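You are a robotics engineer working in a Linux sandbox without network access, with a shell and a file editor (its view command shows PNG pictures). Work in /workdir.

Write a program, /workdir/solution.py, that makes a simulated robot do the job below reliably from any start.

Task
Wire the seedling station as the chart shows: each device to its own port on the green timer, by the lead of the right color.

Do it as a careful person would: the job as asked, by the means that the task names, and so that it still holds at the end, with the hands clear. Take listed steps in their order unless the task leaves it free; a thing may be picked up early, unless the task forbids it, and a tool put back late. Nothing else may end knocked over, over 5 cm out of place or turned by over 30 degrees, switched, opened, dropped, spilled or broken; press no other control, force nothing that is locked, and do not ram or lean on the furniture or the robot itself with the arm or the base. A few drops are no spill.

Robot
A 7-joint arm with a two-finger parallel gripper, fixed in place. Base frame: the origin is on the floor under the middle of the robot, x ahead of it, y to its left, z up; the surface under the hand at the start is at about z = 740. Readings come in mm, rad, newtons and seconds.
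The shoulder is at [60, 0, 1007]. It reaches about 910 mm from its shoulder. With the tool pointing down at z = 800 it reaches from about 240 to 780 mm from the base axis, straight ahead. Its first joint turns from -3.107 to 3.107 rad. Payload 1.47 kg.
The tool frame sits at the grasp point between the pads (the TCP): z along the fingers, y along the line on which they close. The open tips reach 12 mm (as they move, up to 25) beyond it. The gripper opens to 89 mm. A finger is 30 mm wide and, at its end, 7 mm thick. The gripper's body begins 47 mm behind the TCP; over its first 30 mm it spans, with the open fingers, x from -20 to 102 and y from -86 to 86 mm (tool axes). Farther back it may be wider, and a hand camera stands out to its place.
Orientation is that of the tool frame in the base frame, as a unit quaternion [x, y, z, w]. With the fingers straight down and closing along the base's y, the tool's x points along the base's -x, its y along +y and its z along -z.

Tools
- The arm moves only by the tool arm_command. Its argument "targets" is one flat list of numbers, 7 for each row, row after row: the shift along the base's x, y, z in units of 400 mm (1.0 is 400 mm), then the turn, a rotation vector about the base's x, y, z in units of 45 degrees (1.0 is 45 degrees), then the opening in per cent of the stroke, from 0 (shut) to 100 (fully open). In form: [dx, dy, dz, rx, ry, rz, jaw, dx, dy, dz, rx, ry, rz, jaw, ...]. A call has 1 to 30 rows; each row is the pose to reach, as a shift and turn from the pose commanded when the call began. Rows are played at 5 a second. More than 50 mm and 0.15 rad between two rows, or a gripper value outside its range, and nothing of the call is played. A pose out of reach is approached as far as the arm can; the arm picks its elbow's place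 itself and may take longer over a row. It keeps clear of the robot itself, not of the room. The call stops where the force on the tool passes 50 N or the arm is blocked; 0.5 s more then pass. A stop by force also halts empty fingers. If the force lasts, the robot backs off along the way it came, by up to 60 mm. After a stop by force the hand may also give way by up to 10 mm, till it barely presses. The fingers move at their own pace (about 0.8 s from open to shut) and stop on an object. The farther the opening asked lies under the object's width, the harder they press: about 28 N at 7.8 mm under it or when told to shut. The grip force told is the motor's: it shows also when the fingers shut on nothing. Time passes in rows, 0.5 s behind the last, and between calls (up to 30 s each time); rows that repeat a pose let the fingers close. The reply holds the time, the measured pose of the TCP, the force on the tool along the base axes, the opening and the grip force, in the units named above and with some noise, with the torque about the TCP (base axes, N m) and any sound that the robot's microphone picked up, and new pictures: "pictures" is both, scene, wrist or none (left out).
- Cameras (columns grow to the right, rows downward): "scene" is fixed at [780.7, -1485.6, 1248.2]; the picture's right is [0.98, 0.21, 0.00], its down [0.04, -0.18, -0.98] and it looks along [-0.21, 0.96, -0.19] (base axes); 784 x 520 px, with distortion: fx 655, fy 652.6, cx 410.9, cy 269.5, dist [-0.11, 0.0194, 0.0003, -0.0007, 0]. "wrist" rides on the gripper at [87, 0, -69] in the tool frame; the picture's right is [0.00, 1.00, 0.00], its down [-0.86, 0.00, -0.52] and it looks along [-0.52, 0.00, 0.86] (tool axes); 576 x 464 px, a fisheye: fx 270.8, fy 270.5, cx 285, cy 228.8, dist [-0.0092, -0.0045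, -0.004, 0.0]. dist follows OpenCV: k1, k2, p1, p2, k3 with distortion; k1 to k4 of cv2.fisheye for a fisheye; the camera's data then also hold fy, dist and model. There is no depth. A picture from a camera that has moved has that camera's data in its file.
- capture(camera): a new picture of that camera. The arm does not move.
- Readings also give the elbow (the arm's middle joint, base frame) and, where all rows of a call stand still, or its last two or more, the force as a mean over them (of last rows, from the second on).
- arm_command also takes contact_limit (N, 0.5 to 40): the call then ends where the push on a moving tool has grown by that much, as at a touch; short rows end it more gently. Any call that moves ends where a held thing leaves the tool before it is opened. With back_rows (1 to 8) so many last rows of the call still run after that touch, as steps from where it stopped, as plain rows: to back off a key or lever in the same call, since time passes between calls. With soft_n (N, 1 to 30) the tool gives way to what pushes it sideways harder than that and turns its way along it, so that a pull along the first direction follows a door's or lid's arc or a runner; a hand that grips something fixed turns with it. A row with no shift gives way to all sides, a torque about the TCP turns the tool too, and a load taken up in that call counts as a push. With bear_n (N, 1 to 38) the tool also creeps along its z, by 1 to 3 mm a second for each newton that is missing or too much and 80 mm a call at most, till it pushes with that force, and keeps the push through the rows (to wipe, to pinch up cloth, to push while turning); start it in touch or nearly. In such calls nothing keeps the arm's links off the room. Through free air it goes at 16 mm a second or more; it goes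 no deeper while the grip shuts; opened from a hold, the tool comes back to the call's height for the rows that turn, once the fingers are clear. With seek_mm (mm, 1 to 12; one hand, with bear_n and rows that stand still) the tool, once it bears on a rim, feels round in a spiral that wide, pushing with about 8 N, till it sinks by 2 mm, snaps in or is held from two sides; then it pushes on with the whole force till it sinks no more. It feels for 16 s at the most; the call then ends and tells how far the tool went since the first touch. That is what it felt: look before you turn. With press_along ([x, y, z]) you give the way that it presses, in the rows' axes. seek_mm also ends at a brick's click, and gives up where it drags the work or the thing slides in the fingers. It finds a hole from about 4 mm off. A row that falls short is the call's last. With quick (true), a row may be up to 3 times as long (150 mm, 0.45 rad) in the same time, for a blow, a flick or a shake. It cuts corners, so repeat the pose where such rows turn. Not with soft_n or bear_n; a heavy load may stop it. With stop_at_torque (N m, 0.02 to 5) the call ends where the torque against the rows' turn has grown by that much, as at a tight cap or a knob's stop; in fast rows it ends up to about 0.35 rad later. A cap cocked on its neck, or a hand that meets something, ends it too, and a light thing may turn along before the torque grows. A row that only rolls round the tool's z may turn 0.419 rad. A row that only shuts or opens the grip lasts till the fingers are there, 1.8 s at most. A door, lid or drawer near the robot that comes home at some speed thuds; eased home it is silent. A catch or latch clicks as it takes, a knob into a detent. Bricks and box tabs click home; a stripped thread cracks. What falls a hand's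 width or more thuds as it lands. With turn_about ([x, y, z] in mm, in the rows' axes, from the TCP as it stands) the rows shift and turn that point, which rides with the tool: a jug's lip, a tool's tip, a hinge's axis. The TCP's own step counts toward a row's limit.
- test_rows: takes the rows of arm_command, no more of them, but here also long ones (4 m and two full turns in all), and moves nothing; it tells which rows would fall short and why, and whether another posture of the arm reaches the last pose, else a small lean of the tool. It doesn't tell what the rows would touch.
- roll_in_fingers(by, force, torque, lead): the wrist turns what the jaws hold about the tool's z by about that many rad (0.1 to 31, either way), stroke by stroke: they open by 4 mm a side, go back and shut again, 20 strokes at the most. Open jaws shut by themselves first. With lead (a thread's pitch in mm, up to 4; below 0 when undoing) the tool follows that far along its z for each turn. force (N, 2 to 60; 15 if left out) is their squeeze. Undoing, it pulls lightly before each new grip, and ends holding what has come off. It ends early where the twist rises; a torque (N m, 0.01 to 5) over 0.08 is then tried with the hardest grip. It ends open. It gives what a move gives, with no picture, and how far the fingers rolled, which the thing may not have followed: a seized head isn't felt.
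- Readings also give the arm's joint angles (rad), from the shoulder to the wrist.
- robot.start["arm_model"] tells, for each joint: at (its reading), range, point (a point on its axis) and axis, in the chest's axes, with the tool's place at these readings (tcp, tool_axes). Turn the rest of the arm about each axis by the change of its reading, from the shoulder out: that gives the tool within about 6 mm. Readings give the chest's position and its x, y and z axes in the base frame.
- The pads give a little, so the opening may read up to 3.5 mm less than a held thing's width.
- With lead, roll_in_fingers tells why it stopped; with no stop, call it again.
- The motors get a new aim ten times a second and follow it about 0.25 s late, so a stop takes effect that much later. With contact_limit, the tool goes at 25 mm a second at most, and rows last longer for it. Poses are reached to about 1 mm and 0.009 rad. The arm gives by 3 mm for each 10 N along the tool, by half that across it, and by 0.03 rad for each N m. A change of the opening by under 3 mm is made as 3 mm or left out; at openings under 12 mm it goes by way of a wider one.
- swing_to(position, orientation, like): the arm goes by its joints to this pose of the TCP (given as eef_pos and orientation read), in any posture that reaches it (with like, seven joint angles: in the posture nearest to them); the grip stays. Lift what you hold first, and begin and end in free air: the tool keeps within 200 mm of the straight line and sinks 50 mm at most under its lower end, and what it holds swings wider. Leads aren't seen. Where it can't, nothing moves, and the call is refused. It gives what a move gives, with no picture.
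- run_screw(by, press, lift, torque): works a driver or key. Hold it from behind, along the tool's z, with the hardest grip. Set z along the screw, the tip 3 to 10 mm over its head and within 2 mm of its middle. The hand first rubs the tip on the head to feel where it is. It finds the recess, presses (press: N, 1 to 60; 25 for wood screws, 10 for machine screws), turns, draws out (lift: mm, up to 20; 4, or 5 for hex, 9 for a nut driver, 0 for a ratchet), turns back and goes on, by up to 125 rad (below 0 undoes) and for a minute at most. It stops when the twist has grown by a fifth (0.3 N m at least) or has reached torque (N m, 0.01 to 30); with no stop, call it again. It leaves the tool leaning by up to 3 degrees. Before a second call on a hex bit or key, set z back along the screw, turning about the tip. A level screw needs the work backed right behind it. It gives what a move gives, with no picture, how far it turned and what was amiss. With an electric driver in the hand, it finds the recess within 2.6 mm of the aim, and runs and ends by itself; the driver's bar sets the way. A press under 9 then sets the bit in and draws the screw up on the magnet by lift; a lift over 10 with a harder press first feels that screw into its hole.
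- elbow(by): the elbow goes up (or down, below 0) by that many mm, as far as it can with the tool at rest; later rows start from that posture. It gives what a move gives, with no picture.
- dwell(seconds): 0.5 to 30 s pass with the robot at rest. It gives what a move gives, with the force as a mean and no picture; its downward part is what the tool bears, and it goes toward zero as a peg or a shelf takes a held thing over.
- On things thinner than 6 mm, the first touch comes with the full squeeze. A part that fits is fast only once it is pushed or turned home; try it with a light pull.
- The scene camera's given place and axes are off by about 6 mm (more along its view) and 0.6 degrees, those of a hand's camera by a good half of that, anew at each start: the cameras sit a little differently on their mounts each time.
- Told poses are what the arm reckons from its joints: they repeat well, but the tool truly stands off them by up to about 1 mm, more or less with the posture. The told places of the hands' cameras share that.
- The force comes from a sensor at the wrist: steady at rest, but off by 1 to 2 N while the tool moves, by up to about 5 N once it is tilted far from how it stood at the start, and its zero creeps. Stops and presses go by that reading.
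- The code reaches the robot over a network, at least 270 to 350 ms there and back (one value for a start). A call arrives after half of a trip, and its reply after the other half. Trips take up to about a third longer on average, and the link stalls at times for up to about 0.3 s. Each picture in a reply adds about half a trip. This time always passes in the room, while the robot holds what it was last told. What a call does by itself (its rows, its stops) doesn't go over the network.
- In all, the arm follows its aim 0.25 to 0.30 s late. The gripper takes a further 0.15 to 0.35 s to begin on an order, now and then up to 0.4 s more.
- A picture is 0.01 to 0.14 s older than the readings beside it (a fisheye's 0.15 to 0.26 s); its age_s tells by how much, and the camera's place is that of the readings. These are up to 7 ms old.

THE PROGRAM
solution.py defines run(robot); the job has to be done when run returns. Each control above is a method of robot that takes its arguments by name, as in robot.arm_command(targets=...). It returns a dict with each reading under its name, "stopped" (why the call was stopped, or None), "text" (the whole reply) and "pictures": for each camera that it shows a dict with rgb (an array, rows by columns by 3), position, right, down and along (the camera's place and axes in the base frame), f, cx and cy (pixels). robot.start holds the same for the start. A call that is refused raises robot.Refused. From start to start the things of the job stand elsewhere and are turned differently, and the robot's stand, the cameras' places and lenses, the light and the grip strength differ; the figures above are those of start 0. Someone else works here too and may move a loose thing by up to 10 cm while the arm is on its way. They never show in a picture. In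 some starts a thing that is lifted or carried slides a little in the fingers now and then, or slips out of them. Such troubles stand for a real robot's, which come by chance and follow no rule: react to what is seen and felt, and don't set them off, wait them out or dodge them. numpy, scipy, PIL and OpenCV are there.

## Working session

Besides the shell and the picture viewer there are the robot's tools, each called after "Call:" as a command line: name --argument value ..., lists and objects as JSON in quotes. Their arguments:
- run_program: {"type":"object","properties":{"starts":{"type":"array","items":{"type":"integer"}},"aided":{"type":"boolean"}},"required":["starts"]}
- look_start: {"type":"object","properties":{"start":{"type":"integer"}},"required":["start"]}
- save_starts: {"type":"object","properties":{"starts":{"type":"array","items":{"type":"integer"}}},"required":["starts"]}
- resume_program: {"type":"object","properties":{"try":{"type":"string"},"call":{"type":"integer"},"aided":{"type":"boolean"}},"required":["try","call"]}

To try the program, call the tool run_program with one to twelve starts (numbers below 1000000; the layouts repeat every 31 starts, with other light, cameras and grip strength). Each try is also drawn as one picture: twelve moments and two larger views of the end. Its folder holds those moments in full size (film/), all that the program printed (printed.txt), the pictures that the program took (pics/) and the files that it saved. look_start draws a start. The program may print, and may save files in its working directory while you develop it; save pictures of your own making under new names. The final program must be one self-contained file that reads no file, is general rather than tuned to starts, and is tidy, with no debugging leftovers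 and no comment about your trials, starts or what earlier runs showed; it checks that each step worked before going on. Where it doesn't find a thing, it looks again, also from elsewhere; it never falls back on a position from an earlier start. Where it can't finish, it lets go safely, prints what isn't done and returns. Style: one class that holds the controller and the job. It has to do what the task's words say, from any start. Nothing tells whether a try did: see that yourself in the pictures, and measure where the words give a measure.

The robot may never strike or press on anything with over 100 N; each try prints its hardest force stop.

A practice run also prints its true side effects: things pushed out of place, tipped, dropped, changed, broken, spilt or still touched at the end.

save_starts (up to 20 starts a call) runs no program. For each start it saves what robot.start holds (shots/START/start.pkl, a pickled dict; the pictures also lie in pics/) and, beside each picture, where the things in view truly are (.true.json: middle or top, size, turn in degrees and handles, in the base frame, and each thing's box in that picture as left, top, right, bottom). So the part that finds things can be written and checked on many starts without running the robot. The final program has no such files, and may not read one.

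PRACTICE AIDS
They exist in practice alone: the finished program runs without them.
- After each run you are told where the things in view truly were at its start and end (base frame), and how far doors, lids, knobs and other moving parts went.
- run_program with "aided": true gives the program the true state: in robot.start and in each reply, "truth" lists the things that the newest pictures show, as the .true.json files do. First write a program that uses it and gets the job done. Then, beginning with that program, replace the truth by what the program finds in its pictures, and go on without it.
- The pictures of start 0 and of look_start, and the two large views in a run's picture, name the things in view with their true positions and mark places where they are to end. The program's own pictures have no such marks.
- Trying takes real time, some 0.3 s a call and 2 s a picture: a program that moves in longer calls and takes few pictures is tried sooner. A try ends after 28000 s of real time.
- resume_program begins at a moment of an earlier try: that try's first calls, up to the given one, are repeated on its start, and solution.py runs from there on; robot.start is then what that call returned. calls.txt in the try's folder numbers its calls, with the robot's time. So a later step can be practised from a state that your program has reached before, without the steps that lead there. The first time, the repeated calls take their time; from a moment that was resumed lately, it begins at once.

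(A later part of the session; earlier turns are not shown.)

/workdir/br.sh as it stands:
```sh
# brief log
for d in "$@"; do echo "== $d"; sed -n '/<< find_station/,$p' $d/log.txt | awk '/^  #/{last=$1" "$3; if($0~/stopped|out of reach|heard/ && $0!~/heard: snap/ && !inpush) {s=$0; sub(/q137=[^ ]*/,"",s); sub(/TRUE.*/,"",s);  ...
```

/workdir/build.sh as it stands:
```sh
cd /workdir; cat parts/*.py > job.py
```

```bash
cd /workdir && cat parts/60_handling.py parts/70_job.py parts/99_tail.py; cat dev.py; cat br.py; cat solution.py
```

```text
    # ------------------------------------------------------------------ handling

    def holds(self, kind):
        low, high = {"direct": (14.0, 17.5), "plug": (6.0, 30.0), "cord": (0.6, 10.0)}[kind]
        return low < self.reply["opening"] < high

    def lookouts(self, colour):
        """Poses from which the table is searched, the nearest to a lead's last place first."""
        hint = self.last_seen.get(colour, [0, 400 * np.sign(self.SOCKETS[self.CHART[colour][0]])])
        spots = [(0, 420, 190), (0, -420, 190), (-60, 180, 170), (-60, -180, 170), (110, 450, 210), (110, -450, 210)]
        spots.sort(key=lambda spot: np.hypot(*np.subtract(spot[:2], hint)) + 3 * max(spot[0], 0))
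        for u, v, h in spots:
            bearing, now = self.bearing((u, v)), self.aim()
            side = 1 if now[3] - self.bearing(now) < 180 else -1
            yield self.pulled_in([u, v, h, bearing + side * (20 if side * v < 0 or abs(v) < 300 else 8), 0, 0])

    def find_grip(self, colour):
        """Looks for a lead, then again from just above the best grip on it; None if there is none."""
        self.plugs, self.cords[colour] = [], np.zeros((0, 2))
        for thorough in (False, True):
            for lookout in self.lookouts(colour):
                self.raise_elbow()
                grip = self.choose_grip(self.survey(lookout, colour, self.STROKE), colour, thorough)
                for _ in range(5):
                    if not grip:
                        break
                    table = self.survey(self.backed(grip.pose, self.HOVER), colour, grip.jaw)
                    earlier, grip = grip, self.choose_grip(table, colour, thorough)
                    if grip and self.is_ready(grip):
                        return grip
                    self.failures.append((earlier, 1.5))
        return None

    def is_ready(self, grip):
        """Whether the hand stands right above a grip that it has just seen well."""
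        change = self.backed(self.wound(grip.pose, slack=14), self.HOVER) - self.aim()
        seen = grip.kind == "cord" or (grip.plug.fresh and (grip.plug.sure > 0.08 or grip.kind == "plug"))
        return seen and np.hypot(*change[:2]) < 25 and abs(change[3:]).sum() < 30

    def lower(self, pose):
        """Eases the fingers down to a pose, or to just over what they touch; tells how far above it they are."""
        if not self.move(pose, step=4, contact_limit=3.5):
            self.move(self.shifted(self.aim(), dh=0.8))
        return self.measured()[2] - pose[2]

    def take(self, grip):
        """Lowers the fingers round a plug or a cord and shuts them; tells whether they hold it."""
        pose = self.wound(grip.pose, slack=14)
        if not self.move(self.backed(pose, self.HOVER - 10), self.backed(pose, 26), jaw=grip.jaw, rest=1):
            return False
        if grip.kind == "cord":
            landed = self.lower(self.shifted(pose, dh=-3)) < 6.5
        else:
            landed = self.lower(pose) + pose[2] < self.tip_height(pose, grip.jaw) + 8
        if landed:
            self.move(jaw=0, rest=3)
        return landed and self.holds(grip.kind)

    def let_go(self, jaw=30.0):
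        """Opens the fingers and draws them clear. A cord that clings to them is wiped off."""
        if self.jaw < jaw:
            self.move(jaw=jaw, rest=2)
        low = self.aim()
        for opening in (self.jaw, 10.0, 45.0):
            if self.move(self.pulled_in(self.backed(low, self.HOVER)), jaw=opening, step=15, contact_limit=4):
                break
            self.move(self.backed(low, 20), step=15)

    def haul(self, way, limit):
        """Takes what is held along a way; tells whether it got there. If the cord catches, it gives it slack."""
        passed = [self.aim()]
        for pose in way:
            if not self.move(pose, step=25, contact_limit=limit):
                back = next((p for p in passed[::-1] if np.linalg.norm((p - self.aim())[:3]) > 40), passed[0])
                share = min(1.0, 50 / (np.linalg.norm((back - self.aim())[:3]) + 1e-6))
                self.move(self.aim() + share * (back - self.aim()), step=15)
                return False
            passed.append(pose)
        return True

    def set_down(self):
        """Lowers what the fingers hold onto the table, right below."""
        pose = self.aim()
        pose[2] = self.tip_height(pose, 30.0) + 1.5
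        if self.reply["opening"] > 0.6 and self.room_along([self.aim(), pose], 30.0) > 2:
            self.move(pose, step=8, contact_limit=3.5)

    def lay_aside(self, colour):
        """Lays the held plug on a bare spot of the table, and keeps hold of it."""
        self.survey(None, colour, 0)
        plug = SimpleNamespace(place=self.aim()[[0, 1, 3]], colour=colour)
        way = self.plan_drag(SimpleNamespace(pose=self.aim(), plug=plug, leash=0.0), [])[1]
        arrived = bool(way) and self.haul(way, 6)
        self.set_down()
        return arrived

    def grip_anew(self):
        """Lets the plug in the fingers settle flat on the table, and grips it again."""
        pose = self.aim()
        pose[2] = self.tip_height(pose, 21.0) + 1.2
        self.move(jaw=21.0, rest=2)
        landed = self.lower(pose) < 6
        self.move(jaw=0, rest=3)
        return landed and self.holds("direct")

    def push_home(self, home):
        """Pushes the held plug straight in till it clicks; tells whether it did."""
        zero = self.force()
        self.move(self.shifted(home, du=-14), self.shifted(home, du=-3), step=3, contact_limit=3.5)
        clicked = "snap" in self.reply["text"]
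        self.move(rest=2)
        for _ in range(14):
            force, now = self.force() - zero, self.measured()
            if clicked or -force[0] > 36 or now[0] > home[0] + 5:
                break
            step = np.r_[2.5, 0.35 * force[1], 0.6 + 0.35 * force[2], 0.8 * (home - now)[3:]]
            arrived = self.move(self.aim() + step, rest=2, pressing=True)
            clicked = "snap" in self.reply["text"]
            if not arrived:
                break
        self.move(np.r_[self.measured()[:3], home[3:]], step=8, rest=2)
        return clicked

    def carry(self, front):
        """Carries the held plug to a pose before a socket, higher each time that its lead catches."""
        for heights in ((70, 110, 170), (170,), (250,)):
            if self.haul(self.route(front, heights, by_lane=True), 7) or not self.holds("direct"):
                return self.holds("direct")
        return False

    def plug_in(self, colour):
        """Takes the held plug to the nearer of its free sockets and plugs it in, or lays it down."""
        free = [name for name in self.CHART[colour] if name not in self.seated]
        name = min(free, key=lambda name: abs(self.SOCKETS[name] - self.aim()[1]))
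        for last_try in (False, True):
            held = self.measured()
            height = self.SOCKET_HEIGHT + held[2] - self.PLUG_WIDTH / 2
            home = self.wound(np.array([-15 - self.SETBACK, self.SOCKETS[name], height, 0, held[4], 0]))
            front = self.shifted(home, du=-26)
            arrived = self.carry(front)
            if arrived:
                self.move(front, rest=3, picture=True)
                self.view()
                if self.holds("direct") and self.push_home(home):
                    self.seated[name] = colour
                    self.let_go(28.0)
                    return True
                self.move(self.shifted(self.aim(), du=-35), step=5, contact_limit=30)
            self.last_seen[colour] = self.aim()[:2]
            if not (self.holds("plug") and self.lay_aside(colour) and arrived and not last_try and self.grip_anew()):
                break
        self.let_go()
        return False

    # ------------------------------------------------------------------ the job

    def wire(self, colour):
        """Plugs in the loose ends of a lead."""
        self.failures, self.drags = [], 0
        for _ in range(10):
            grip = self.loose_ends(colour) and self.find_grip(colour)
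            if not grip:
                break
            if not self.take(grip):
                self.failures.append((grip, 4.0))
                self.let_go(grip.jaw)
            elif grip.kind == "direct":
                self.plug_in(colour)
            else:
                self.drags += 1
                self.failures.append((grip, 1.5 if self.haul(grip.way, 6) else 4.0))
                self.set_down()
                self.let_go()

    def work(self):
        if not self.find_station():
            print("Not done: the station was not found.")
            return
        for colour in self.CHART:
            self.wire(colour)
        for v in (160, 0, -160):
            self.look(self.pulled_in([-40, v, 140, self.bearing([-40, v]) + 22, 0, 0]), jaw=self.STROKE)
        print(self.seated)

def run(robot):
    SeedlingWiring(robot).work()
import pickle, time, builtins, numpy as np
_log=None
def print(*a):
    global _log
    if _log is None: _log=open('log.txt','w')
    builtins.print(*a,file=_log,flush=True)
class Spy:
    """Logs each call of the robot."""
    def __init__(s,robot):
        s._r=robot; s.start=robot.start; s.Refused=robot.Refused; s.n=0; s.log=[]
    def __getattr__(s,name):
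        f=getattr(s._r,name)
        def g(**k):
            o=f(**k); s.n+=1
            extra=[l for l in o['text'].split('\n') if not l.startswith(('chest','elbow','joints allow','t:','eef_pos','orientation','force','mean force','torque','opening','finger_force','joint angles'))]
            job=getattr(s,'job',None)
            if 'eef_pos' in o and job is not None:
                from scipy.spatial.transform import Rotation
                m=job.to_pose(np.array(o['eef_pos']),Rotation.from_quat(o['orientation'])); m[3]=job.wrap(m[3])
                F=job.station_frame()[1].inv().apply(o.get('mean force',o['force']))
                if o.get('pictures') and o.get('truth'):
                    org,fr=job.station_frame()
                    extra.append('TRUE '+' '.join(f"{t['name'][0]}{np.round(fr.inv().apply(np.array(t['centre'])-org)).astype(int).tolist()}/{job.wrap(t['yaw']+90-job.station[2]):.0f}/{t.get('tilt')}".replace(' ','') for t in o['truth'] if t['name'].endswith('plug')))
                print(f"  #{s.n} {name[:4]} t={o['t']} at={m.round(1).tolist()} F={F.round(1).tolist()} w={o['opening']} q137={o['joint angles'][0]:.1f},{o['joint angles'][2]:.1f},{o['joint angles'][6]:.1f}",'PIC' if o.get('pictures') else '',' | '.join(x[:250] for x in extra))
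            else: print(f'  #{s.n} {name}',o['text'][:300])
            return o
        return g
def instrument(cls):
    import sys; sys.modules[cls.__module__].print=print
    class Dev(cls):
        def __init__(s,robot):
            spy=Spy(robot); super().__init__(spy); spy.job=s; s._seen=set(); s._keep=[]
        def view(s,shot=None,station=None,mount=None):
            v=super().view(shot,station,mount)
            if station is None and id(v.shot) not in s._seen:
                s._seen.add(id(v.shot)); s._keep.append(v.shot)
                d=dict(shot=v.shot,station=s.station.copy(),mount=s.mount.copy(),jaw=s.jaw,truth=s.reply.get('truth'),seated=dict(s.seated),pose=s.measured(),reply={k:x for k,x in s.reply.items() if k!='pictures'})
                pickle.dump(d,open(f'view_{s.robot.n:03d}.pkl','wb'))
            return v
        def choose_grip(s,table,colour,*a,**k):
            t=time.process_time(); g=super().choose_grip(table,colour,*a,**k)
            print('GRIP',colour,'->',g and (colour,g.kind,g.pose.round(1).tolist(),g.jaw,'cost %.1f'%g.cost,'plug',g.plug.place.round(1).tolist(),'m%.2f s%.2f'%(g.plug.match,getattr(g.plug,'sure',0)))+((round(g.leash),'to',g.way[-1][[0,1,3]].round().tolist()) if g.way else ()),'cpu %.1f'%(time.process_time()-t),[p.place.round().tolist()+[round(float(p.match),2)] for p in s.plugs]); return g
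    def wrap(name):
        f=getattr(cls,name)
        def g(s,*a,**k):
            print('>>',name); r=f(s,*a,**k); print('<<',name,r if isinstance(r,(bool,np.bool_,str,list,dict)) else ''); return r
        setattr(Dev,name,g)
    for n in ('find_station','take','plug_in','push_home','lay_aside','grip_anew','set_down','inspect','reseat'):
        if hasattr(cls,n): wrap(n)
    return Dev
import sys,re
for d in sys.argv[1:]:
    print('==',d); L=open(d+'/log.txt').read().split('\n'); last='';g='';ng=0;ctx=[];on=False;line=''
    for l in L:
        if l.startswith('<< find_station'): on=True; continue
        if not on: continue
        if l.startswith('  #'):
            last=l.split()[0]
            m=re.search(r'at=(\[.*?\]) F=(\[.*?\]) w=(\S+)',l)
            short=lambda: re.sub(r'\.\d+','',f'{m[1]} F{m[2]}').replace(' ','')+' w'+m[3] if m else ''
            if 'elbo' in l[:14]: continue
            top=ctx[-1] if ctx else ''
            if 'changed by as much' in l and top in('take','set_down','push_home'): continue
            if 'stopped' in l or 'out of reach' in l or ('heard' in l and 'heard: snap' not in l):
                txt=re.sub(r'.*q137=\S+','',l); txt=re.sub(r'TRUE.*','',txt)
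                txt=txt.replace('the force on the tool changed by as much as was asked','touch').split('; the commanded')[0]
                line+=f' [{last} {top} {short()} {txt.strip()[:90]}]'
        elif l.startswith('GRIP'):
            ng+=1; g=re.sub(r"\.\d+(?=[,\]])",'',l.split('->')[1].split('cpu')[0]).replace("'",'').replace(', ',',').replace('cost ','c').replace(',plug,[','p[')
        elif l.startswith('DRAG'): line+=' '+re.sub(r'\.\d+','',l.split('cpu')[0]).replace(', ',',')
        elif l.startswith('>>'):
            n=l.split()[1]
            if not ctx and n=='take':
                print(line); line=f'{last} x{ng}{g}'; ng=0
            ctx.append(n)
        elif l.startswith('<<'):
            n=ctx.pop(); r=' '.join(l.split()[2:])
            if n!='set_down' and not(n in('take','push_home','draw_out') and r=='True'): line+=f' {n}={r}'
        elif l.strip(): line+='\n'+l[:300]
    print(line, f'(+{ng} looks, {last})')
import sys; sys.path.insert(0,'/workdir')
import job, dev
def run(robot):
    dev.instrument(job.SeedlingWiring)(robot).work()
```

```bash
cd /workdir && sh build.sh && cp devsol.py solution.py && echo ok
```

```text
ok
```

Call:
run_program --starts '[0,4,2,10,21,16,20,22]' --aided true

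```text
start 0: the program ran to its end; ended at 852 s after 318 calls; force stops 0; side effects: none; picture: runs/012_start0/film.png
truly, at the start (base frame, mm): red lead middle [569.0, 125.0, 742.0]; red plug middle [653.0, 254.0, 748.0], turned -42.0 degrees; red plug middle [688.0, 222.0, 748.0], turned -42.0 degrees; yellow lead middle [107.0, 658.0, 744.0]; yellow plug middle [202.0, 716.0, 748.0], turned -66.0 degrees; blue lead middle [724.0, 12.0, 743.0]; blue plug middle [732.0, 127.0, 748.0], turned -16.0 degrees; blue plug middle [778.0, 113.0, 748.0], turned -16.0 degrees; white lead middle [18.0, 657.0, 743.0]; white plug middle [95.0, 792.0, 748.0], turned -39.0 degrees; white plug middle [129.0, 761.0, 748.0], turned -40.0 degrees
truly, at the end (base frame, mm): red lead middle [291.0, 394.0, 777.0]; red plug middle [181.0, 559.0, 780.0], turned -45.0 degrees; red plug middle [404.0, 337.0, 780.0], turned -45.0 degrees; yellow lead middle [231.0, 387.0, 755.0]; yellow plug middle [331.0, 410.0, 780.0], turned -45.0 degrees; yellow plug middle [238.0, 503.0, 780.0], turned -45.0 degrees; blue lead middle [346.0, 267.0, 759.0]; blue plug middle [460.0, 281.0, 780.0], turned -45.0 degrees; blue plug middle [367.0, 373.0, 780.0], turned -44.0 degrees; white lead middle [306.0, 296.0, 763.0]; white plug middle [516.0, 224.0, 780.0], turned -45.0 degrees; white plug middle [294.0, 447.0, 780.0], turned -45.0 degrees; wiring chart middle [716.0, 469.0, 873.0], turned -56.0 degrees

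start 4: the program ran to its end; ended at 1145 s after 456 calls; force stops 0; side effects: none; picture: runs/012_start4/film.png
truly, at the start (base frame, mm): red lead middle [584.0, 148.0, 743.0]; yellow lead middle [163.0, 654.0, 748.0]; yellow plug middle [214.0, 751.0, 748.0], turned -31.0 degrees; yellow plug middle [255.0, 726.0, 748.0], turned -31.0 degrees; blue lead middle [581.0, 40.0, 744.0]; blue plug middle [678.0, 97.0, 748.0], turned -68.0 degrees; blue plug middle [695.0, 57.0, 748.0], turned -71.0 degrees; white lead middle [-12.0, 542.0, 740.0]; white plug middle [79.0, 666.0, 748.0], turned -45.0 degrees; white plug middle [113.0, 632.0, 748.0], turned -45.0 degrees
truly, at the end (base frame, mm): red lead middle [274.0, 309.0, 754.0]; red plug middle [404.0, 336.0, 780.0], turned -45.0 degrees; red plug middle [167.0, 303.0, 699.0], turned 80.0 degrees; yellow lead middle [234.0, 381.0, 756.0]; yellow plug middle [331.0, 410.0, 780.0], turned -45.0 degrees; yellow plug middle [238.0, 501.0, 779.0], turned -43.0 degrees; blue lead middle [368.0, 321.0, 771.0]; blue plug middle [367.0, 372.0, 780.0], turned -158.0 degrees; blue plug middle [460.0, 280.0, 780.0], turned -45.0 degrees; white lead middle [332.0, 303.0, 762.0]; white plug middle [517.0, 224.0, 780.0], turned -45.0 degrees; white plug middle [294.0, 446.0, 780.0], turned -44.0 degrees; wiring chart middle [735.0, 485.0, 873.0], turned -30.0 degrees

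start 2: the program ran to its end; ended at 941 s after 363 calls; force stops 0; side effects: none; picture: runs/012_start2/film.png
truly, at the start (base frame, mm): red lead middle [459.0, -385.0, 744.0]; red plug middle [579.0, -301.0, 748.0], turned -109.0 degrees; yellow lead middle [439.0, 241.0, 743.0]; yellow plug middle [545.0, 265.0, 748.0], turned -79.0 degrees; yellow plug middle [554.0, 218.0, 748.0], turned -79.0 degrees; blue lead middle [431.0, -487.0, 743.0]; blue plug middle [546.0, -485.0, 748.0], turned -101.0 degrees; blue plug middle [536.0, -532.0, 748.0], turned -101.0 degrees; white lead middle [478.0, 329.0, 742.0]; white plug middle [626.0, 317.0, 748.0], turned -94.0 degrees; white plug middle [623.0, 269.0, 748.0], turned -94.0 degrees
truly, at the end (base frame, mm): red lead middle [354.0, 1.0, 772.0]; red plug middle [424.0, 167.0, 780.0], turned -90.0 degrees; red plug middle [423.0, -148.0, 779.0], turned -92.0 degrees; yellow lead middle [365.0, 8.0, 760.0]; yellow plug middle [424.0, 87.0, 780.0], turned -90.0 degrees; yellow plug middle [424.0, -44.0, 780.0], turned -90.0 degrees; blue lead middle [333.0, -151.0, 766.0]; blue plug middle [424.0, -227.0, 780.0], turned -90.0 degrees; blue plug middle [424.0, -96.0, 780.0], turned -90.0 degrees; white lead middle [359.0, -129.0, 786.0]; white plug middle [423.0, -307.0, 779.0], turned -90.0 degrees; white plug middle [424.0, 8.0, 780.0], turned -90.0 degrees; wiring chart middle [793.0, -260.0, 873.0], turned -78.0 degrees

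start 10: the program ran to its end; ended at 1226 s after 509 calls; force stops 1, the hardest at 62 N; side effects: none; picture: runs/012_start10/film.png
truly, at the start (base frame, mm): red lead middle [650.0, 177.0, 743.0]; red plug middle [691.0, 325.0, 748.0], turned -25.0 degrees; red plug middle [735.0, 304.0, 748.0], turned -25.0 degrees; yellow lead middle [183.0, 642.0, 745.0]; yellow plug middle [217.0, 738.0, 748.0], turned -12.0 degrees; yellow plug middle [264.0, 728.0, 748.0], turned -12.0 degrees; blue lead middle [695.0, 184.0, 744.0]; blue plug middle [800.0, 240.0, 748.0], turned -69.0 degrees; blue plug middle [804.0, 191.0, 748.0], turned -71.0 degrees; white lead middle [45.0, 641.0, 742.0]; white plug middle [97.0, 786.0, 748.0], turned -29.0 degrees; white plug middle [139.0, 763.0, 748.0], turned -29.0 degrees
truly, at the end (base frame, mm): red lead middle [267.0, 406.0, 772.0]; red plug middle [404.0, 337.0, 780.0], turned -46.0 degrees; red plug middle [181.0, 559.0, 780.0], turned -44.0 degrees; yellow lead middle [201.0, 397.0, 759.0]; yellow plug middle [238.0, 502.0, 779.0], turned -44.0 degrees; yellow plug middle [331.0, 410.0, 780.0], turned -45.0 degrees; blue lead middle [347.0, 345.0, 784.0]; blue plug middle [367.0, 373.0, 779.0], turned -92.0 degrees; blue plug middle [460.0, 279.0, 780.0], turned -42.0 degrees; white lead middle [351.0, 280.0, 759.0]; white plug middle [516.0, 224.0, 780.0], turned -45.0 degrees; white plug middle [293.0, 446.0, 780.0], turned -45.0 degrees; wiring chart middle [710.0, 555.0, 873.0], turned -43.0 degrees

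start 21: the program ran to its end; ended at 962 s after 355 calls; force stops 0; side effects: none; picture: runs/012_start21/film.png
truly, at the start (base frame, mm): red lead middle [612.0, 119.0, 742.0]; red plug middle [711.0, 237.0, 748.0], turned -49.0 degrees; red plug middle [742.0, 201.0, 748.0], turned -49.0 degrees; yellow lead middle [115.0, 563.0, 743.0]; yellow plug middle [160.0, 669.0, 748.0], turned -35.0 degrees; yellow plug middle [199.0, 641.0, 748.0], turned -35.0 degrees; blue lead middle [813.0, 138.0, 743.0]; blue plug middle [826.0, 252.0, 748.0], turned -19.0 degrees; blue plug middle [872.0, 236.0, 748.0], turned -19.0 degrees; white lead middle [90.0, 651.0, 742.0]; white plug middle [145.0, 786.0, 748.0], turned -18.0 degrees; white plug middle [191.0, 771.0, 748.0], turned -18.0 degrees; wiring chart middle [703.0, 555.0, 873.0], turned -27.0 degrees
truly, at the end (base frame, mm): red lead middle [326.0, 359.0, 777.0]; red plug middle [216.0, 523.0, 780.0], turned -44.0 degrees; red plug middle [439.0, 301.0, 780.0], turned -45.0 degrees; yellow lead middle [283.0, 346.0, 764.0]; yellow plug middle [366.0, 375.0, 780.0], turned -45.0 degrees; yellow plug middle [273.0, 467.0, 780.0], turned -45.0 degrees; blue lead middle [380.0, 234.0, 761.0]; blue plug middle [495.0, 245.0, 780.0], turned -46.0 degrees; blue plug middle [402.0, 337.0, 780.0], turned -45.0 degrees; white lead middle [359.0, 230.0, 758.0]; white plug middle [552.0, 189.0, 780.0], turned -45.0 degrees; white plug middle [329.0, 411.0, 780.0], turned -45.0 degrees; wiring chart middle [703.0, 555.0, 873.0], turned -27.0 degrees

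start 16: the program ran to its end; ended at 1162 s after 440 calls; force stops 0; side effects: none; picture: runs/012_start16/film.png
truly, at the start (base frame, mm): red lead middle [611.0, 234.0, 820.0]; red plug middle [687.0, 269.0, 748.0], turned -72.0 degrees; red plug middle [702.0, 224.0, 748.0], turned -72.0 degrees; yellow lead middle [164.0, 568.0, 743.0]; yellow plug middle [207.0, 671.0, 748.0], turned -28.0 degrees; yellow plug middle [249.0, 648.0, 748.0], turned -28.0 degrees; blue lead middle [726.0, 178.0, 743.0]; blue plug middle [834.0, 214.0, 748.0], turned -84.0 degrees; blue plug middle [839.0, 166.0, 748.0], turned -84.0 degrees; white lead middle [60.0, 697.0, 742.0]; white plug middle [174.0, 800.0, 748.0], turned -57.0 degrees; white plug middle [200.0, 760.0, 748.0], turned -57.0 degrees
truly, at the end (base frame, mm): red lead middle [533.0, 263.0, 792.0]; red plug middle [714.0, 262.0, 748.0], turned 173.0 degrees; red plug middle [437.0, 299.0, 780.0], turned 75.0 degrees; yellow lead middle [260.0, 354.0, 762.0]; yellow plug middle [366.0, 375.0, 780.0], turned -45.0 degrees; yellow plug middle [273.0, 467.0, 780.0], turned -45.0 degrees; blue lead middle [380.0, 233.0, 761.0]; blue plug middle [495.0, 245.0, 780.0], turned -45.0 degrees; blue plug middle [402.0, 337.0, 780.0], turned -44.0 degrees; white lead middle [377.0, 283.0, 773.0]; white plug middle [552.0, 189.0, 780.0], turned -45.0 degrees; white plug middle [329.0, 410.0, 780.0], turned -44.0 degrees; wiring chart middle [710.0, 565.0, 873.0], turned -44.0 degrees

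start 20: the program ran to its end; ended at 699 s after 275 calls; force stops 0; side effects: none; picture: runs/012_start20/film.png
truly, at the start (base frame, mm): red lead middle [436.0, -395.0, 742.0]; red plug middle [571.0, -319.0, 748.0], turned -76.0 degrees; red plug middle [582.0, -366.0, 748.0], turned -76.0 degrees; yellow lead middle [484.0, 298.0, 744.0]; yellow plug middle [599.0, 277.0, 748.0], turned -119.0 degrees; yellow plug middle [575.0, 235.0, 748.0], turned -120.0 degrees; blue lead middle [381.0, -486.0, 743.0]; blue plug middle [495.0, -491.0, 748.0], turned -105.0 degrees; blue plug middle [483.0, -538.0, 748.0], turned -105.0 degrees; white lead middle [331.0, 334.0, 742.0]; white plug middle [474.0, 389.0, 748.0], turned -78.0 degrees; white plug middle [484.0, 342.0, 748.0], turned -78.0 degrees
truly, at the end (base frame, mm): red lead middle [341.0, -19.0, 759.0]; red plug middle [423.0, -147.0, 779.0], turned -92.0 degrees; red plug middle [424.0, 167.0, 780.0], turned -90.0 degrees; yellow lead middle [330.0, 25.0, 757.0]; yellow plug middle [424.0, -44.0, 780.0], turned -90.0 degrees; yellow plug middle [423.0, 86.0, 780.0], turned -89.0 degrees; blue lead middle [333.0, -154.0, 763.0]; blue plug middle [424.0, -227.0, 780.0], turned -90.0 degrees; blue plug middle [422.0, -96.0, 780.0], turned -89.0 degrees; white lead middle [340.0, -154.0, 766.0]; white plug middle [424.0, -307.0, 780.0], turned -90.0 degrees; white plug middle [424.0, 8.0, 780.0], turned -90.0 degrees; wiring chart middle [764.0, -217.0, 873.0], turned -87.0 degrees

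start 22: the program ran to its end; ended at 1045 s after 382 calls; force stops 0; side effects: none; picture: runs/012_start22/film.png
truly, at the start (base frame, mm): red lead middle [461.0, -238.0, 743.0]; red plug middle [573.0, -143.0, 748.0], turned -100.0 degrees; red plug middle [565.0, -190.0, 748.0], turned -100.0 degrees; yellow lead middle [462.0, 379.0, 744.0]; yellow plug middle [559.0, 426.0, 748.0], turned -64.0 degrees; yellow plug middle [580.0, 383.0, 748.0], turned -64.0 degrees; blue lead middle [353.0, -336.0, 743.0]; blue plug middle [466.0, -318.0, 748.0], turned -93.0 degrees; blue plug middle [464.0, -366.0, 748.0], turned -93.0 degrees; white lead middle [511.0, 589.0, 742.0]; white plug middle [653.0, 530.0, 748.0], turned -122.0 degrees; white plug middle [628.0, 489.0, 748.0], turned -122.0 degrees
truly, at the end (base frame, mm): red lead middle [331.0, 143.0, 761.0]; red plug middle [424.0, 2.0, 780.0], turned -90.0 degrees; red plug middle [424.0, 317.0, 780.0], turned -90.0 degrees; yellow lead middle [332.0, 157.0, 758.0]; yellow plug middle [423.0, 237.0, 779.0], turned -89.0 degrees; yellow plug middle [424.0, 106.0, 780.0], turned -90.0 degrees; blue lead middle [335.0, -4.0, 760.0]; blue plug middle [424.0, -77.0, 780.0], turned -90.0 degrees; blue plug middle [424.0, 54.0, 780.0], turned -89.0 degrees; white lead middle [348.0, -10.0, 763.0]; white plug middle [423.0, -157.0, 779.0], turned -90.0 degrees; white plug middle [423.0, 158.0, 779.0], turned -89.0 degrees; wiring chart middle [768.0, -109.0, 873.0], turned -107.0 degrees
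```

```bash
cd /workdir && ls runs/012_start4 | grep -v view_ ; python br.py runs/012_start4 runs/012_start16 runs/012_start10 | cut -c1-330
```

```text
calls.txt
film
film.png
log.txt
pics
printed.txt
solution.py
== runs/012_start4

#9 x2 (yellowp[143,349,9,193,-18,0],26,c8.4p[143,349,13],m0.82 s0.44,0,to,[100,375,193]) 
#23 x2 (yellowp[106,378,8,200,-12,0],26,c8.0p[106,378,20],m0.80 s0.40,0,to,[75,425,200]) 
#39 x4 (yellowp[134,298,8,191,-12,0],26,c7.5p[152,302,11],m0.83 s0.35,0,to,[125,350,191]) 
#52 x2 (yellow,direct,[139,352,9,19,15,0],32,c1.3p[145,354,19],m0.83 s0.20)  plug_in=True
#95 x11 (yellow,cord,[-170,267,4,271,0,0],22,c8.9p[-5,362,23],m0.83 s0.25,197,to,[-200,150,291]) 
#109 x2 (yellow,direct,[-119,314,11,68,10,0],32,c1.2p[-117,320,68],m0.81 s0.24)  plug_in=True
#138 x2 (red,cord,[-14,-362,4,-166,0,0],22,c9.2p[129,-334,10],m0.82 s0.30,147,to,[-150,-400,196]) 
#155 x2 (red,cord,[-70,-329,4,12,0,0],22,c7.0p[27,-311,11],m0.84 s0.20,100,to,[-125,-325,7]) 
#168 x2 (red,direct,[-32,-317,8,6,10,0],32,c0.5p[-26,-316,6],m0.86 s0.27)  plug_in=True
#201 x2 (red,direct,[-10,-367,8,1,10,0],32,c0.4p[-4,-367,1],m0.83 s0.27)  push_home=False lay_aside=True grip_anew=True push_home=False lay_aside=True plug_in=False
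#281 x5 (red,direct,[-95,200,8,351,10,0],26,c1.4p[-89,199,351],m0.76 s0.16)  take=False
#290 x2 (redp[-90,199,5,351,0,0],26,c4.7p[-90,199,351],m0.76 s0.21,0,to,[-50,225,351]) 
#302 x2 (red,direct,[-58,212,8,338,10,0],32,c1.3p[-52,210,338],m0.76 s0.16)  take=False
#310 x2 (red,direct,[-58,210,8,338,10,0],32,c5.3p[-52,208,338],m0.77 s0.16)  take=False
#318 x2 (redp[-55,207,5,339,0,0],26,c5.5p[-55,207,339],m0.75 s0.21,0,to,[-75,250,339]) 
#330 x2 (red,direct,[-90,223,8,330,10,0],26,c1.5p[-85,220,330],m0.76 s0.20)  take=False
#339 x3 (blue,direct,[-146,-188,8,271,10,0],32,c0.3p[-146,-194,271],m0.84 s0.24)  plug_in=True
#367 x2 (blue,direct,[-60,-212,13,284,15,0],26,c3.7p[-59,-217,284],m0.81 s0.16)  plug_in=True
#395 x2 (white,direct,[-25,324,8,11,10,0],32,c1.4p[-19,325,11],m0.85 s0.26)  plug_in=True
#424 x2 (white,direct,[-29,377,8,29,10,0],32,c0.4p[-24,380,29],m0.83 s0.20)  plug_in=True
{'grow lamp': 'yellow', 'timer LAMP': 'yellow', 'timer HEAT': 'red', 'soil probe': 'blue', 'timer PROBE': 'blue', 'timer FAN': 'white', 'fan': 'white'} (+0 looks, #456)
== runs/012_start16

#8 x2 (yellowp[78,347,5,198,0,0],26,c6.7p[78,347,18],m0.80 s0.40,0,to,[75,400,198]) 
#20 x2 (yellowp[92,301,5,193,0,0],26,c6.5p[92,301,13],m0.79 s0.38,0,to,[100,350,194]) 
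#33 x2 (yellow,direct,[96,348,8,13,10,0],32,c0.5p[102,349,13],m0.86 s0.27)  plug_in=True
#65 x2 (yellow,direct,[-74,352,8,54,10,0],32,c0.4p[-71,356,54],m0.82 s0.25)  plug_in=True [#102  [-120,315,110,39,0,0]F[0,-0,0] w26.4 out of reach, approached as far as the arm can: row 25 (row 25: the arm would meet the rob]
#111 x10 (redp[115,-318,9,357,0,0],38,c16.7p[115,-318,332],m0.83 s0.32,0,to,[100,-400,-3]) 
#124 x2 (redp[103,-397,6,340,6,0],26,c7.9p[103,-397,340],m0.81 s0.22,0,to,[75,-450,-20]) 
#137 x2 (redp[77,-452,6,333,6,0],26,c7.8p[77,-452,333],m0.78 s0.18,0,to,[50,-500,-27]) 
#149 x2 (red,direct,[46,-490,8,325,10,0],32,c6.9p[50,-493,325],m0.80 s0.23)  plug_in=True
#180 x2 (redp[135,-318,16,445,24,-18],26,c10.9p[137,-300,265],m0.81 s0.34,0,to,[-100,-300,85])  [#183 take [135,-320,20,85,24,-18]F[-1,-0,2] w0.0 stopped in row 2: the held thing left the tool] take=False
#189 x3 (redp[142,-317,18,451,24,-24],26,c16.3p[141,-299,271],m0.81 s0.32,0,to,[-75,-475,92])  take=False [#212  [46,-405,143,-22,0,0]F[0,-0,0] w21.9 PIC out of reach, approached as far as the arm can: row 2 (row 2: joint 1, 7 at its end (1] [#214  [50,-406,135,-22,0,0]F[0,-0,-0] w21.9 PIC out of reach, approached as far as the 
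#227 x20 (blue,cord,[112,-411,7,324,10,0],22,c12.5p[171,-457,320],m0.84 s0.16,75,to,[50,-400,-20]) 
#240 x2 (blue,cord,[20,-377,4,318,0,0],22,c7.5p[120,-434,335],m0.82 s0.27,116,to,[-50,-350,-36]) 
#253 x2 (bluep[42,-420,5,323,0,0],26,c6.3p[42,-420,323],m0.84 s0.30,0,to,[0,-450,-36]) 
#266 x2 (bluep[89,-372,5,329,0,0],26,c5.7p[89,-372,329],m0.84 s0.30,0,to,[50,-400,-31]) 
#279 x2 (blue,direct,[44,-397,8,327,10,0],32,c0.4p[49,-400,327],m0.84 s0.23)  plug_in=True
#310 x2 (blue,direct,[-98,-368,8,303,10,0],32,c0.4p[-95,-373,303],m0.83 s0.23)  plug_in=True
#342 x3 (white,cord,[27,437,4,342,0,0],22,c7.2p[143,414,348],m0.83 s0.16,118,to,[-50,425,352]) 
#355 x2 (whitep[68,416,6,2,6,0],26,c7.7p[68,416,2],m0.84 s0.26,0,to,[50,375,362]) 
#367 x2 (whitep[52,371,5,-7,0,0],26,c7.7p[52,371,-7],m0.85 s0.32,0,to,[100,350,352]) 
#379 x2 (white,direct,[93,351,8,344,10,0],32,c4.5p[99,349,344],m0.84 s0.26)  plug_in=True
#407 x2 (white,direct,[92,420,8,36,10,0],32,c0.3p[97,424,36],m0.84 s0.26)  plug_in=True
{'grow lamp': 'yellow', 'timer LAMP': 'yellow', 'timer HEAT': 'red', 'soil probe': 'blue', 'timer PROBE': 'blue', 'timer FAN': 'white', 'fan': 'white'} (+0 looks, #440)
== runs/012_start10

#9 x2 (yellowp[135,336,8,213,-12,0],26,c9.4p[135,336,33],m0.81 s0.41,0,to,[-50,325,214]) 
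#21 x2 (yellowp[-27,366,9,57,0,0],26,c9.3p[-27,366,57],m0.83 s0.30,0,to,[-75,450,58]) 
#33 x2 (yellowp[-75,447,5,87,0,0],26,c7.5p[-75,447,87],m0.86 s0.31,0,to,[-75,500,87]) 
#45 x2 (yellow,direct,[-69,480,8,97,10,0],32,c6.8p[-70,485,97],m0.83 s0.25)  plug_in=True
#76 x2 (yellowp[128,315,8,202,-12,0],26,c5.5p[128,315,22],m0.80 s0.40,0,to,[100,375,203]) 
#89 x2 (yellow,direct,[94,372,8,41,10,0],32,c1.0p[98,375,41],m0.84 s0.24)  [#95 plug_in [-101,365,69,41,10,0]F[0,0,0] w16.0 out of reach, approached as far as the arm can: row 9 (row 9: the arm would meet the robot] plug_in=True
#123 x2 (red,cord,[-0,-413,4,-160,0,0],22,c9.5p[192,-335,19],m0.82 s0.26,208,to,[-100,-500,209]) 
#140 x2 (red,direct,[64,-356,8,31,10,0],32,c1.2p[69,-353,31],m0.83 s0.26)  plug_in=True
#173 x2 (red,direct,[80,-395,11,15,10,0],32,c1.2p[86,-393,15],m0.83 s0.22)  plug_in=True
#204 x3 (bluep[-52,-181,6,328,6,0],51,c8.9p[-52,-181,278],m0.82 s0.34,0,to,[-75,-225,329])  [#214  [-59,-180,170,-33,0,-0]F[0,-0,-0] w30.0 heard: thud]
#218 x4 (blue,direct,[-123,-165,8,280,10,0],32,c1.8p[-122,-171,280],m0.85 s0.23)  plug_in=True
#251 x2 (bluep[-62,-174,11,427,24,0],38,c9.4p[-62,-174,272],m0.84 s0.36,0,to,[-125,-200,68]) 
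#264 x2 (blue,direct,[-122,-187,8,261,10,0],32,c0.7p[-123,-193,261],m0.82 s0.23)  push_home=False lay_aside=True grip_anew=True push_home=False lay_aside=True plug_in=False
#343 x2 (blue,direct,[-100,-99,8,348,10,0],32,c0.4p[-94,-100,348],m0.83 s0.21)  push_home=False lay_aside=True grip_anew=True push_home=False lay_aside=True plug_in=False
#421 x2 (blue,direct,[-100,-98,8,348,10,0],32,c0.4p[-94,-100,348],m0.83 s0.21)  plug_in=True [#446  [-42,43,107,2,3,-3]F[-0,-7,0] w27.2 stops so far: 1, the hardest at 62 N | stopped in row 6: the force on the tool passed its ]
#451 x4 (white,direct,[92,412,9,13,15,0],32,c0.7p[97,413,13],m0.85 s0.21)  plug_in=True
#479 x2 (white,direct,[14,433,8,39,10,0],32,c0.2p[19,437,39],m0.84 s0.22)  plug_in=True
{'grow lamp': 'yellow', 'timer LAMP': 'yellow', 'timer HEAT': 'red', 'heat mat': 'red', 'soil probe': 'blue', 'timer PROBE': 'blue', 'timer FAN': 'white', 'fan': 'white'} (+0 looks, #509)
```

```bash
cd /workdir && grep -n -E "^  #(20[1-9]|2[1-5][0-9]) |>>|<<" runs/012_start4/log.txt | sed -n '/#201 /,/#250 /p' | cut -c1-260 | sed 's/q137=[^ ]*//; s/; the commanded.*//' | head -70
```

```text
275:  #201 arm_ t=546.8 at=[-21.3, -367.8, 67.4, 0.6, 9.9, -0.2] F=[-0.2, 0.2, -0.2] w=31.6  PIC TRUE r[-17,-78,40]/-0/90 r[-5,-367,10]/2/81 y[-16,25,40]/-0/90 y[-18,156,40]/1/91 b[-103,-360,8]/-33/90 b[-154,-449,8]/-41/90 w[-16,386,8]/-7/90 w[
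277:>> take
278:  #202 arm_ t=548.9 at=[-14.6, -367.1, 33.6, 1.6, 10.1, 0.3] F=[-0.6, 0.1, 0.1] w=31.6   
279:  #203 arm_ t=551.2 at=[-11.3, -367.6, 8.0, 1.7, 9.9, -0.2] F=[-0.4, -0.1, 0.0] w=31.6   
280:  #204 arm_ t=553.2 at=[-11.4, -367.7, 8.3, 1.7, 9.9, -0.2] F=[-0.3, -0.1, 0.2] w=16.0   
281:<< take True
282:>> plug_in
283:  #205 arm_ t=558.3 at=[-28.9, -367.1, 108.7, 1.7, 9.9, -0.2] F=[-0.6, -0.1, -0.3] w=16.0   
284:  #206 arm_ t=559.4 at=[-28.5, -368.8, 108.4, 1.7, 9.9, -0.2] F=[-0.3, 0.3, -0.4] w=16.0   
285:  #207 arm_ t=564.0 at=[-120.1, -368.2, 109.7, 1.6, 10.0, -0.2] F=[-0.4, -0.1, 0.1] w=16.0   
286:  #208 arm_ t=570.8 at=[-120.3, -216.5, 109.9, 91.2, 9.9, 0.3] F=[-0.5, 0.1, -0.4] w=16.0   
287:  #209 arm_ t=578.0 at=[-119.9, -66.2, 110.6, -178.9, 10.0, 0.2] F=[-0.5, 0.2, -0.5] w=16.0   
288:  #210 arm_ t=585.1 at=[-119.7, 85.8, 109.6, -89.5, 10.0, -0.1] F=[-0.9, -0.2, -0.5] w=16.0   
289:  #211 arm_ t=591.9 at=[-119.7, 235.7, 110.1, 0.1, 9.9, -0.0] F=[-0.5, -0.5, -0.1] w=16.0   
290:  #212 arm_ t=595.2 at=[-59.6, 236.9, 108.9, -0.0, 9.8, 0.0] F=[-0.6, -0.2, 0.0] w=16.0   
291:  #213 arm_ t=596.3 at=[-58.7, 236.2, 109.0, -0.0, 9.9, -0.0] F=[-0.1, -0.3, 0.1] w=16.0   
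292:  #214 arm_ t=600.0 at=[-47.1, 237.4, 40.3, -0.0, 9.9, -0.0] F=[-0.2, 0.1, 0.2] w=16.0   
293:  #215 arm_ t=601.8 at=[-46.9, 235.6, 39.9, -0.0, 9.9, -0.0] F=[-0.4, -0.0, 0.0] w=16.0  PIC TRUE r[-17,-78,40]/-0/90 r[-40,236,42]/-0/81 y[-16,25,40]/-0/90 y[-18,156,40]/1/91 b[-91,-210,8]/-87/90 b[-147,-195,8]/-90/90 w[-16,386,8]/-7/90 w
294:>> push_home
295:  #216 arm_ t=604.5 at=[-30.8, 236.8, 41.9, -0.1, 10.0, -0.1] F=[-0.2, -0.8, 1.3] w=16.0   stopped in row 8: the force on the tool changed by as much as was asked
296:  #217 arm_ t=605.8 at=[-31.2, 236.9, 41.8, -0.0, 10.0, 0.1] F=[-0.5, -0.8, 1.9] w=16.0   
297:  #218 arm_ t=607.3 at=[-30.2, 236.8, 42.0, -0.0, 9.8, -0.1] F=[-2.9, -0.8, 2.0] w=16.0   
298:  #219 arm_ t=608.8 at=[-29.3, 237.0, 42.1, 0.1, 9.5, -0.1] F=[-4.5, -0.5, 1.2] w=16.0   
299:  #220 arm_ t=610.3 at=[-28.8, 236.7, 41.9, 0.2, 9.6, -0.0] F=[-7.2, -1.2, 0.8] w=16.0   
300:  #221 arm_ t=611.8 at=[-28.7, 236.8, 41.8, 0.0, 9.9, -0.3] F=[-10.5, -0.6, 0.4] w=16.0   
301:  #222 arm_ t=613.3 at=[-28.6, 236.9, 41.9, -0.2, 9.6, 0.1] F=[-14.3, -1.8, 1.2] w=16.0   
302:  #223 arm_ t=614.8 at=[-28.6, 236.7, 42.1, 0.2, 9.3, -0.3] F=[-17.2, -2.7, 1.1] w=16.0   
303:  #224 arm_ t=616.3 at=[-28.5, 236.7, 41.9, 0.3, 9.6, -0.0] F=[-20.6, -2.1, 0.4] w=16.0   
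304:  #225 arm_ t=617.9 at=[-28.0, 236.8, 41.9, 0.1, 9.7, 0.2] F=[-22.6, -1.5, -0.2] w=16.0   
305:  #226 arm_ t=619.4 at=[-27.6, 236.7, 41.8, 0.3, 9.7, -0.3] F=[-26.6, -2.5, 1.4] w=16.0   
306:  #227 arm_ t=620.9 at=[-27.2, 236.8, 41.6, 0.2, 9.9, 0.1] F=[-30.4, -2.1, 0.8] w=16.0   
307:  #228 arm_ t=622.3 at=[-27.0, 236.8, 41.9, 0.1, 9.5, 0.0] F=[-32.7, -1.5, 0.6] w=16.0   
308:  #229 arm_ t=623.8 at=[-26.9, 236.6, 41.9, 0.3, 9.5, 0.1] F=[-34.8, -1.0, -0.4] w=16.0   
309:  #230 arm_ t=625.4 at=[-26.6, 236.7, 41.7, 0.0, 9.8, -0.3] F=[-37.1, -0.9, 0.3] w=16.0   
310:  #231 arm_ t=627.7 at=[-26.6, 236.9, 41.5, -0.1, 10.2, 0.0] F=[-1.4, -0.6, 2.5] w=16.0   
311:<< push_home False
312:  #232 arm_ t=630.0 at=[-62.0, 236.8, 40.5, -0.1, 10.0, -0.1] F=[0.1, -0.1, -0.1] w=16.0   
313:>> lay_aside
314:  #233 arm_ t=631.2 at=[-61.8, 236.8, 40.4, -0.1, 10.0, -0.1] F=[-0.1, -0.2, -0.1] w=16.0  PIC TRUE r[-17,-78,40]/-0/90 r[-56,237,43]/-0/81 y[-16,25,40]/-0/90 y[-18,156,39]/1/91 b[-91,-210,8]/-87/90 b[-147,-195,8]/-90/90 w[-16,386,8]/-7/90
315:  #234 arm_ t=633.1 at=[-61.8, 236.9, 40.4, -0.1, 10.0, -0.1] F=[-0.1, -0.2, -0.1] w=16.0   
316:  #235 arm_ t=635.1 at=[-80.6, 218.6, 40.4, -0.1, 10.0, -0.1] F=[-0.4, 0.1, 0.0] w=16.0   
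317:  #236 arm_ t=637.1 at=[-100.4, 199.0, 40.4, -0.1, 10.0, -0.1] F=[-0.6, -0.3, 0.1] w=16.0   
318:>> set_down
319:  #237 arm_ t=639.3 at=[-100.7, 199.9, 9.2, -0.1, 10.0, -0.1] F=[-0.2, -0.2, 0.6] w=16.0   
320:<< set_down 
321:<< lay_aside True
322:>> grip_anew
323:  #238 arm_ t=641.0 at=[-100.8, 199.5, 9.2, -0.3, 10.0, -0.0] F=[-0.2, 0.0, 0.5] w=20.7   
324:  #239 arm_ t=642.2 at=[-100.3, 200.3, 8.2, 0.2, 9.9, -0.0] F=[-0.2, -0.4, -0.1] w=20.7   
325:  #240 arm_ t=644.3 at=[-100.3, 200.2, 8.2, 0.2, 9.9, -0.0] F=[-0.2, -0.2, 0.1] w=16.0   
326:<< grip_anew True
327:  #241 arm_ t=647.6 at=[-111.1, 200.6, 68.8, 0.2, 10.0, 0.1] F=[-0.3, -0.3, 0.1] w=16.0   
328:  #242 arm_ t=648.9 at=[-110.7, 199.1, 68.3, 0.2, 9.9, -0.0] F=[-0.4, -0.4, 0.0] w=16.0   
329:  #243 arm_ t=650.2 at=[-119.3, 200.5, 70.4, 0.2, 10.0, 0.1] F=[-0.1, 0.0, -0.1] w=16.0   
330:  #244 arm_ t=651.5 at=[-120.7, 209.3, 70.1, 0.2, 9.9, -0.0] F=[-0.3, -0.1, 0.1] w=16.0   
331:  #245 arm_ t=652.7 at=[-119.6, 219.1, 70.3, -0.3, 9.9, -0.0] F=[-0.1, -0.3, -0.2] w=16.0   
332:  #246 arm_ t=654.0 at=[-119.9, 227.2, 69.9, 0.3, 10.0, 0.1] F=[-0.6, -0.4, -0.2] w=16.0   
333:  #247 arm_ t=655.2 at=[-120.2, 236.3, 70.3, -0.3, 9.9, -0.0] F=[-0.1, -0.7, 0.0] w=16.0   
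334:  #248 arm_ t=658.8 at=[-51.9, 236.6, 69.5, 0.2, 9.8, -0.1] F=[-0.4, -0.2, 0.4] w=16.0   
335:  #249 arm_ t=659.9 at=[-52.1, 236.5, 69.5, 0.2, 9.8, -0.1] F=[-0.4, -0.1, -0.1] w=16.0   
336:  #250 arm_ t=662.0 at=[-47.6, 236.7, 39.8, -0.3, 10.0, 0.4] F=[-0.1, -0.2, 0.3] w=16.0   
```

```bash
cd /workdir && cat wr.py ortho.py show.py sv.py; ls runs/012_start4/view_* | xargs -n1 basename | tr '\n' ' '
```

```text
import sys,glob,pickle,numpy as np,cv2
# wr.py ncol scale run:call ...
n=int(sys.argv[1]); s=float(sys.argv[2]); ims=[]
for f in sys.argv[3:]:
    if ':' in f:
        D,k=f.split(':'); fs=sorted(glob.glob(f'runs/{D}/view*')); f=next((x for x in fs if int(x[-7:-4])>=int(k)),fs[-1])
    im=cv2.resize(pickle.load(open(f,'rb'))['shot']['rgb'][::-1,::-1,::-1],None,fx=s,fy=s,interpolation=cv2.INTER_AREA if s<1 else cv2.INTER_CUBIC).copy()
    cv2.putText(im,f.split('start')[1].replace('/view_',':')[:-4],(3,18),0,.6,(0,255,255),1); ims.append(im)
ims+=[0*ims[0]]*(-len(ims)%n)
cv2.imwrite('v/a.jpg',np.vstack([np.hstack(ims[i:i+n]) for i in range(0,len(ims),n)]))
import sys,glob,numpy as np,cv2
from sv import loadview
# ortho.py v0 v1 ncol files...
v0,v1,n=map(int,sys.argv[1:4]); ims=[]
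for f in sys.argv[4:]:
    if ':' in f:
        D,k=f.split(':'); fs=sorted(glob.glob(f'runs/{D}/view*')); f=next((x for x in fs if int(x[-7:-4])>=int(k)),fs[-1])
    j,v,d=loadview(f); s=1.5
    im=j.sample(v,v.rgb,j.grid(np.arange(230,-270,-s),np.arange(v1,v0,-s),[3])[:,:,0])[:,:,::-1].copy()
    im[int((230+195)/s),::6]=(0,255,0)
    cv2.putText(im,f.split('start')[1].replace('/view_',':')[:-4],(3,18),0,.6,(0,255,255),1); ims.append(im)
ims+=[0*ims[0]]*(-len(ims)%n)
cv2.imwrite('v/a.jpg',np.vstack([np.hstack(ims[i:i+n]) for i in range(0,len(ims),n)]))
import sys,numpy as np,cv2
from sv import loadview
from tp import draw
ims=[]
for f in sys.argv[1:]:
    j,v,d=loadview(f); T=j.map_table(v)
    P=[p for c in j.CHART for p in j.find_plugs(T,c)]
    c=int(np.clip(j.BENCH[3]-v.eye[1],280,j.BENCH[3]-j.BENCH[2]-280))
    a,b=[x[:,c-280:c+280] for x in draw(j,T,P)]
    w=cv2.resize(v.rgb[::-1,::-1,::-1],(614,495))
    im=np.hstack([w,a,b]).copy(); cv2.putText(im,f[5:],(3,18),0,.6,(0,255,255),1); ims.append(im)
cv2.imwrite('v/a.jpg',np.vstack(ims))
import pickle,glob,sys,numpy as np,cv2,job
from types import SimpleNamespace
def loadview(f):
    d=pickle.load(open(f,'rb'))
    j=job.SeedlingWiring(SimpleNamespace(start=d['reply']))
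    j.station,j.mount,j.jaw,j.seated=d['station'],d['mount'],d['jaw'],d['seated']
    j.reply=dict(d['reply'],pictures={'wrist':d['shot']})
    return j,j.view(),d
if __name__=='__main__':
    ims=[]
    for D in sorted(glob.glob('runs/00[78]*')):
        fs=sorted(glob.glob(D+'/view*'))
        for f in (fs[-4],fs[-2]):
            j,v,d=loadview(f)
            s=np.sign(v.eye[1]); vs=np.arange(640,180,-1.6) if s>0 else np.arange(-180,-640,-1.6)
            im=j.sample(v,v.rgb,j.grid(np.arange(290,-240,-1.6),vs,[8])[:,:,0])[:,:,::-1].copy()
            cv2.putText(im,D.split('start')[1],(3,18),0,.6,(0,255,255),1); ims.append(im)
    cv2.imwrite('v/a.jpg',np.vstack([np.hstack(ims[i:i+8]) for i in range(0,32,8)]))
view_001.pkl view_002.pkl view_003.pkl view_004.pkl view_006.pkl view_007.pkl view_009.pkl view_021.pkl view_023.pkl view_035.pkl view_037.pkl view_038.pkl view_039.pkl view_050.pkl view_052.pkl view_066.pkl view_080.pkl view_081.pkl view_083.pkl view_084.pkl view_085.pkl view_087.pkl view_089.pkl view_090.pkl view_092.pkl view_094.pkl view_095.pkl view_107.pkl view_109.pkl view_123.pkl view_137.pkl view_138.pkl view_153.pkl view_155.pkl view_167.pkl view_168.pkl view_182.pkl view_200.pkl view_201.pkl view_215.pkl view_233.pkl view_251.pkl view_268.pkl view_277.pkl view_278.pkl view_279.pkl view_280.pkl view_281.pkl view_289.pkl view_290.pkl view_301.pkl view_302.pkl view_309.pkl view_310.pkl view_317.pkl view_318.pkl view_329.pkl view_330.pkl view_337.pkl view_338.pkl view_339.pkl view_353.pkl view_365.pkl view_367.pkl view_381.pkl view_394.pkl view_395.pkl view_409.pkl view_423.pkl view_424.pkl view_438.pkl view_454.pkl view_455.pkl view_456.pkl 
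```

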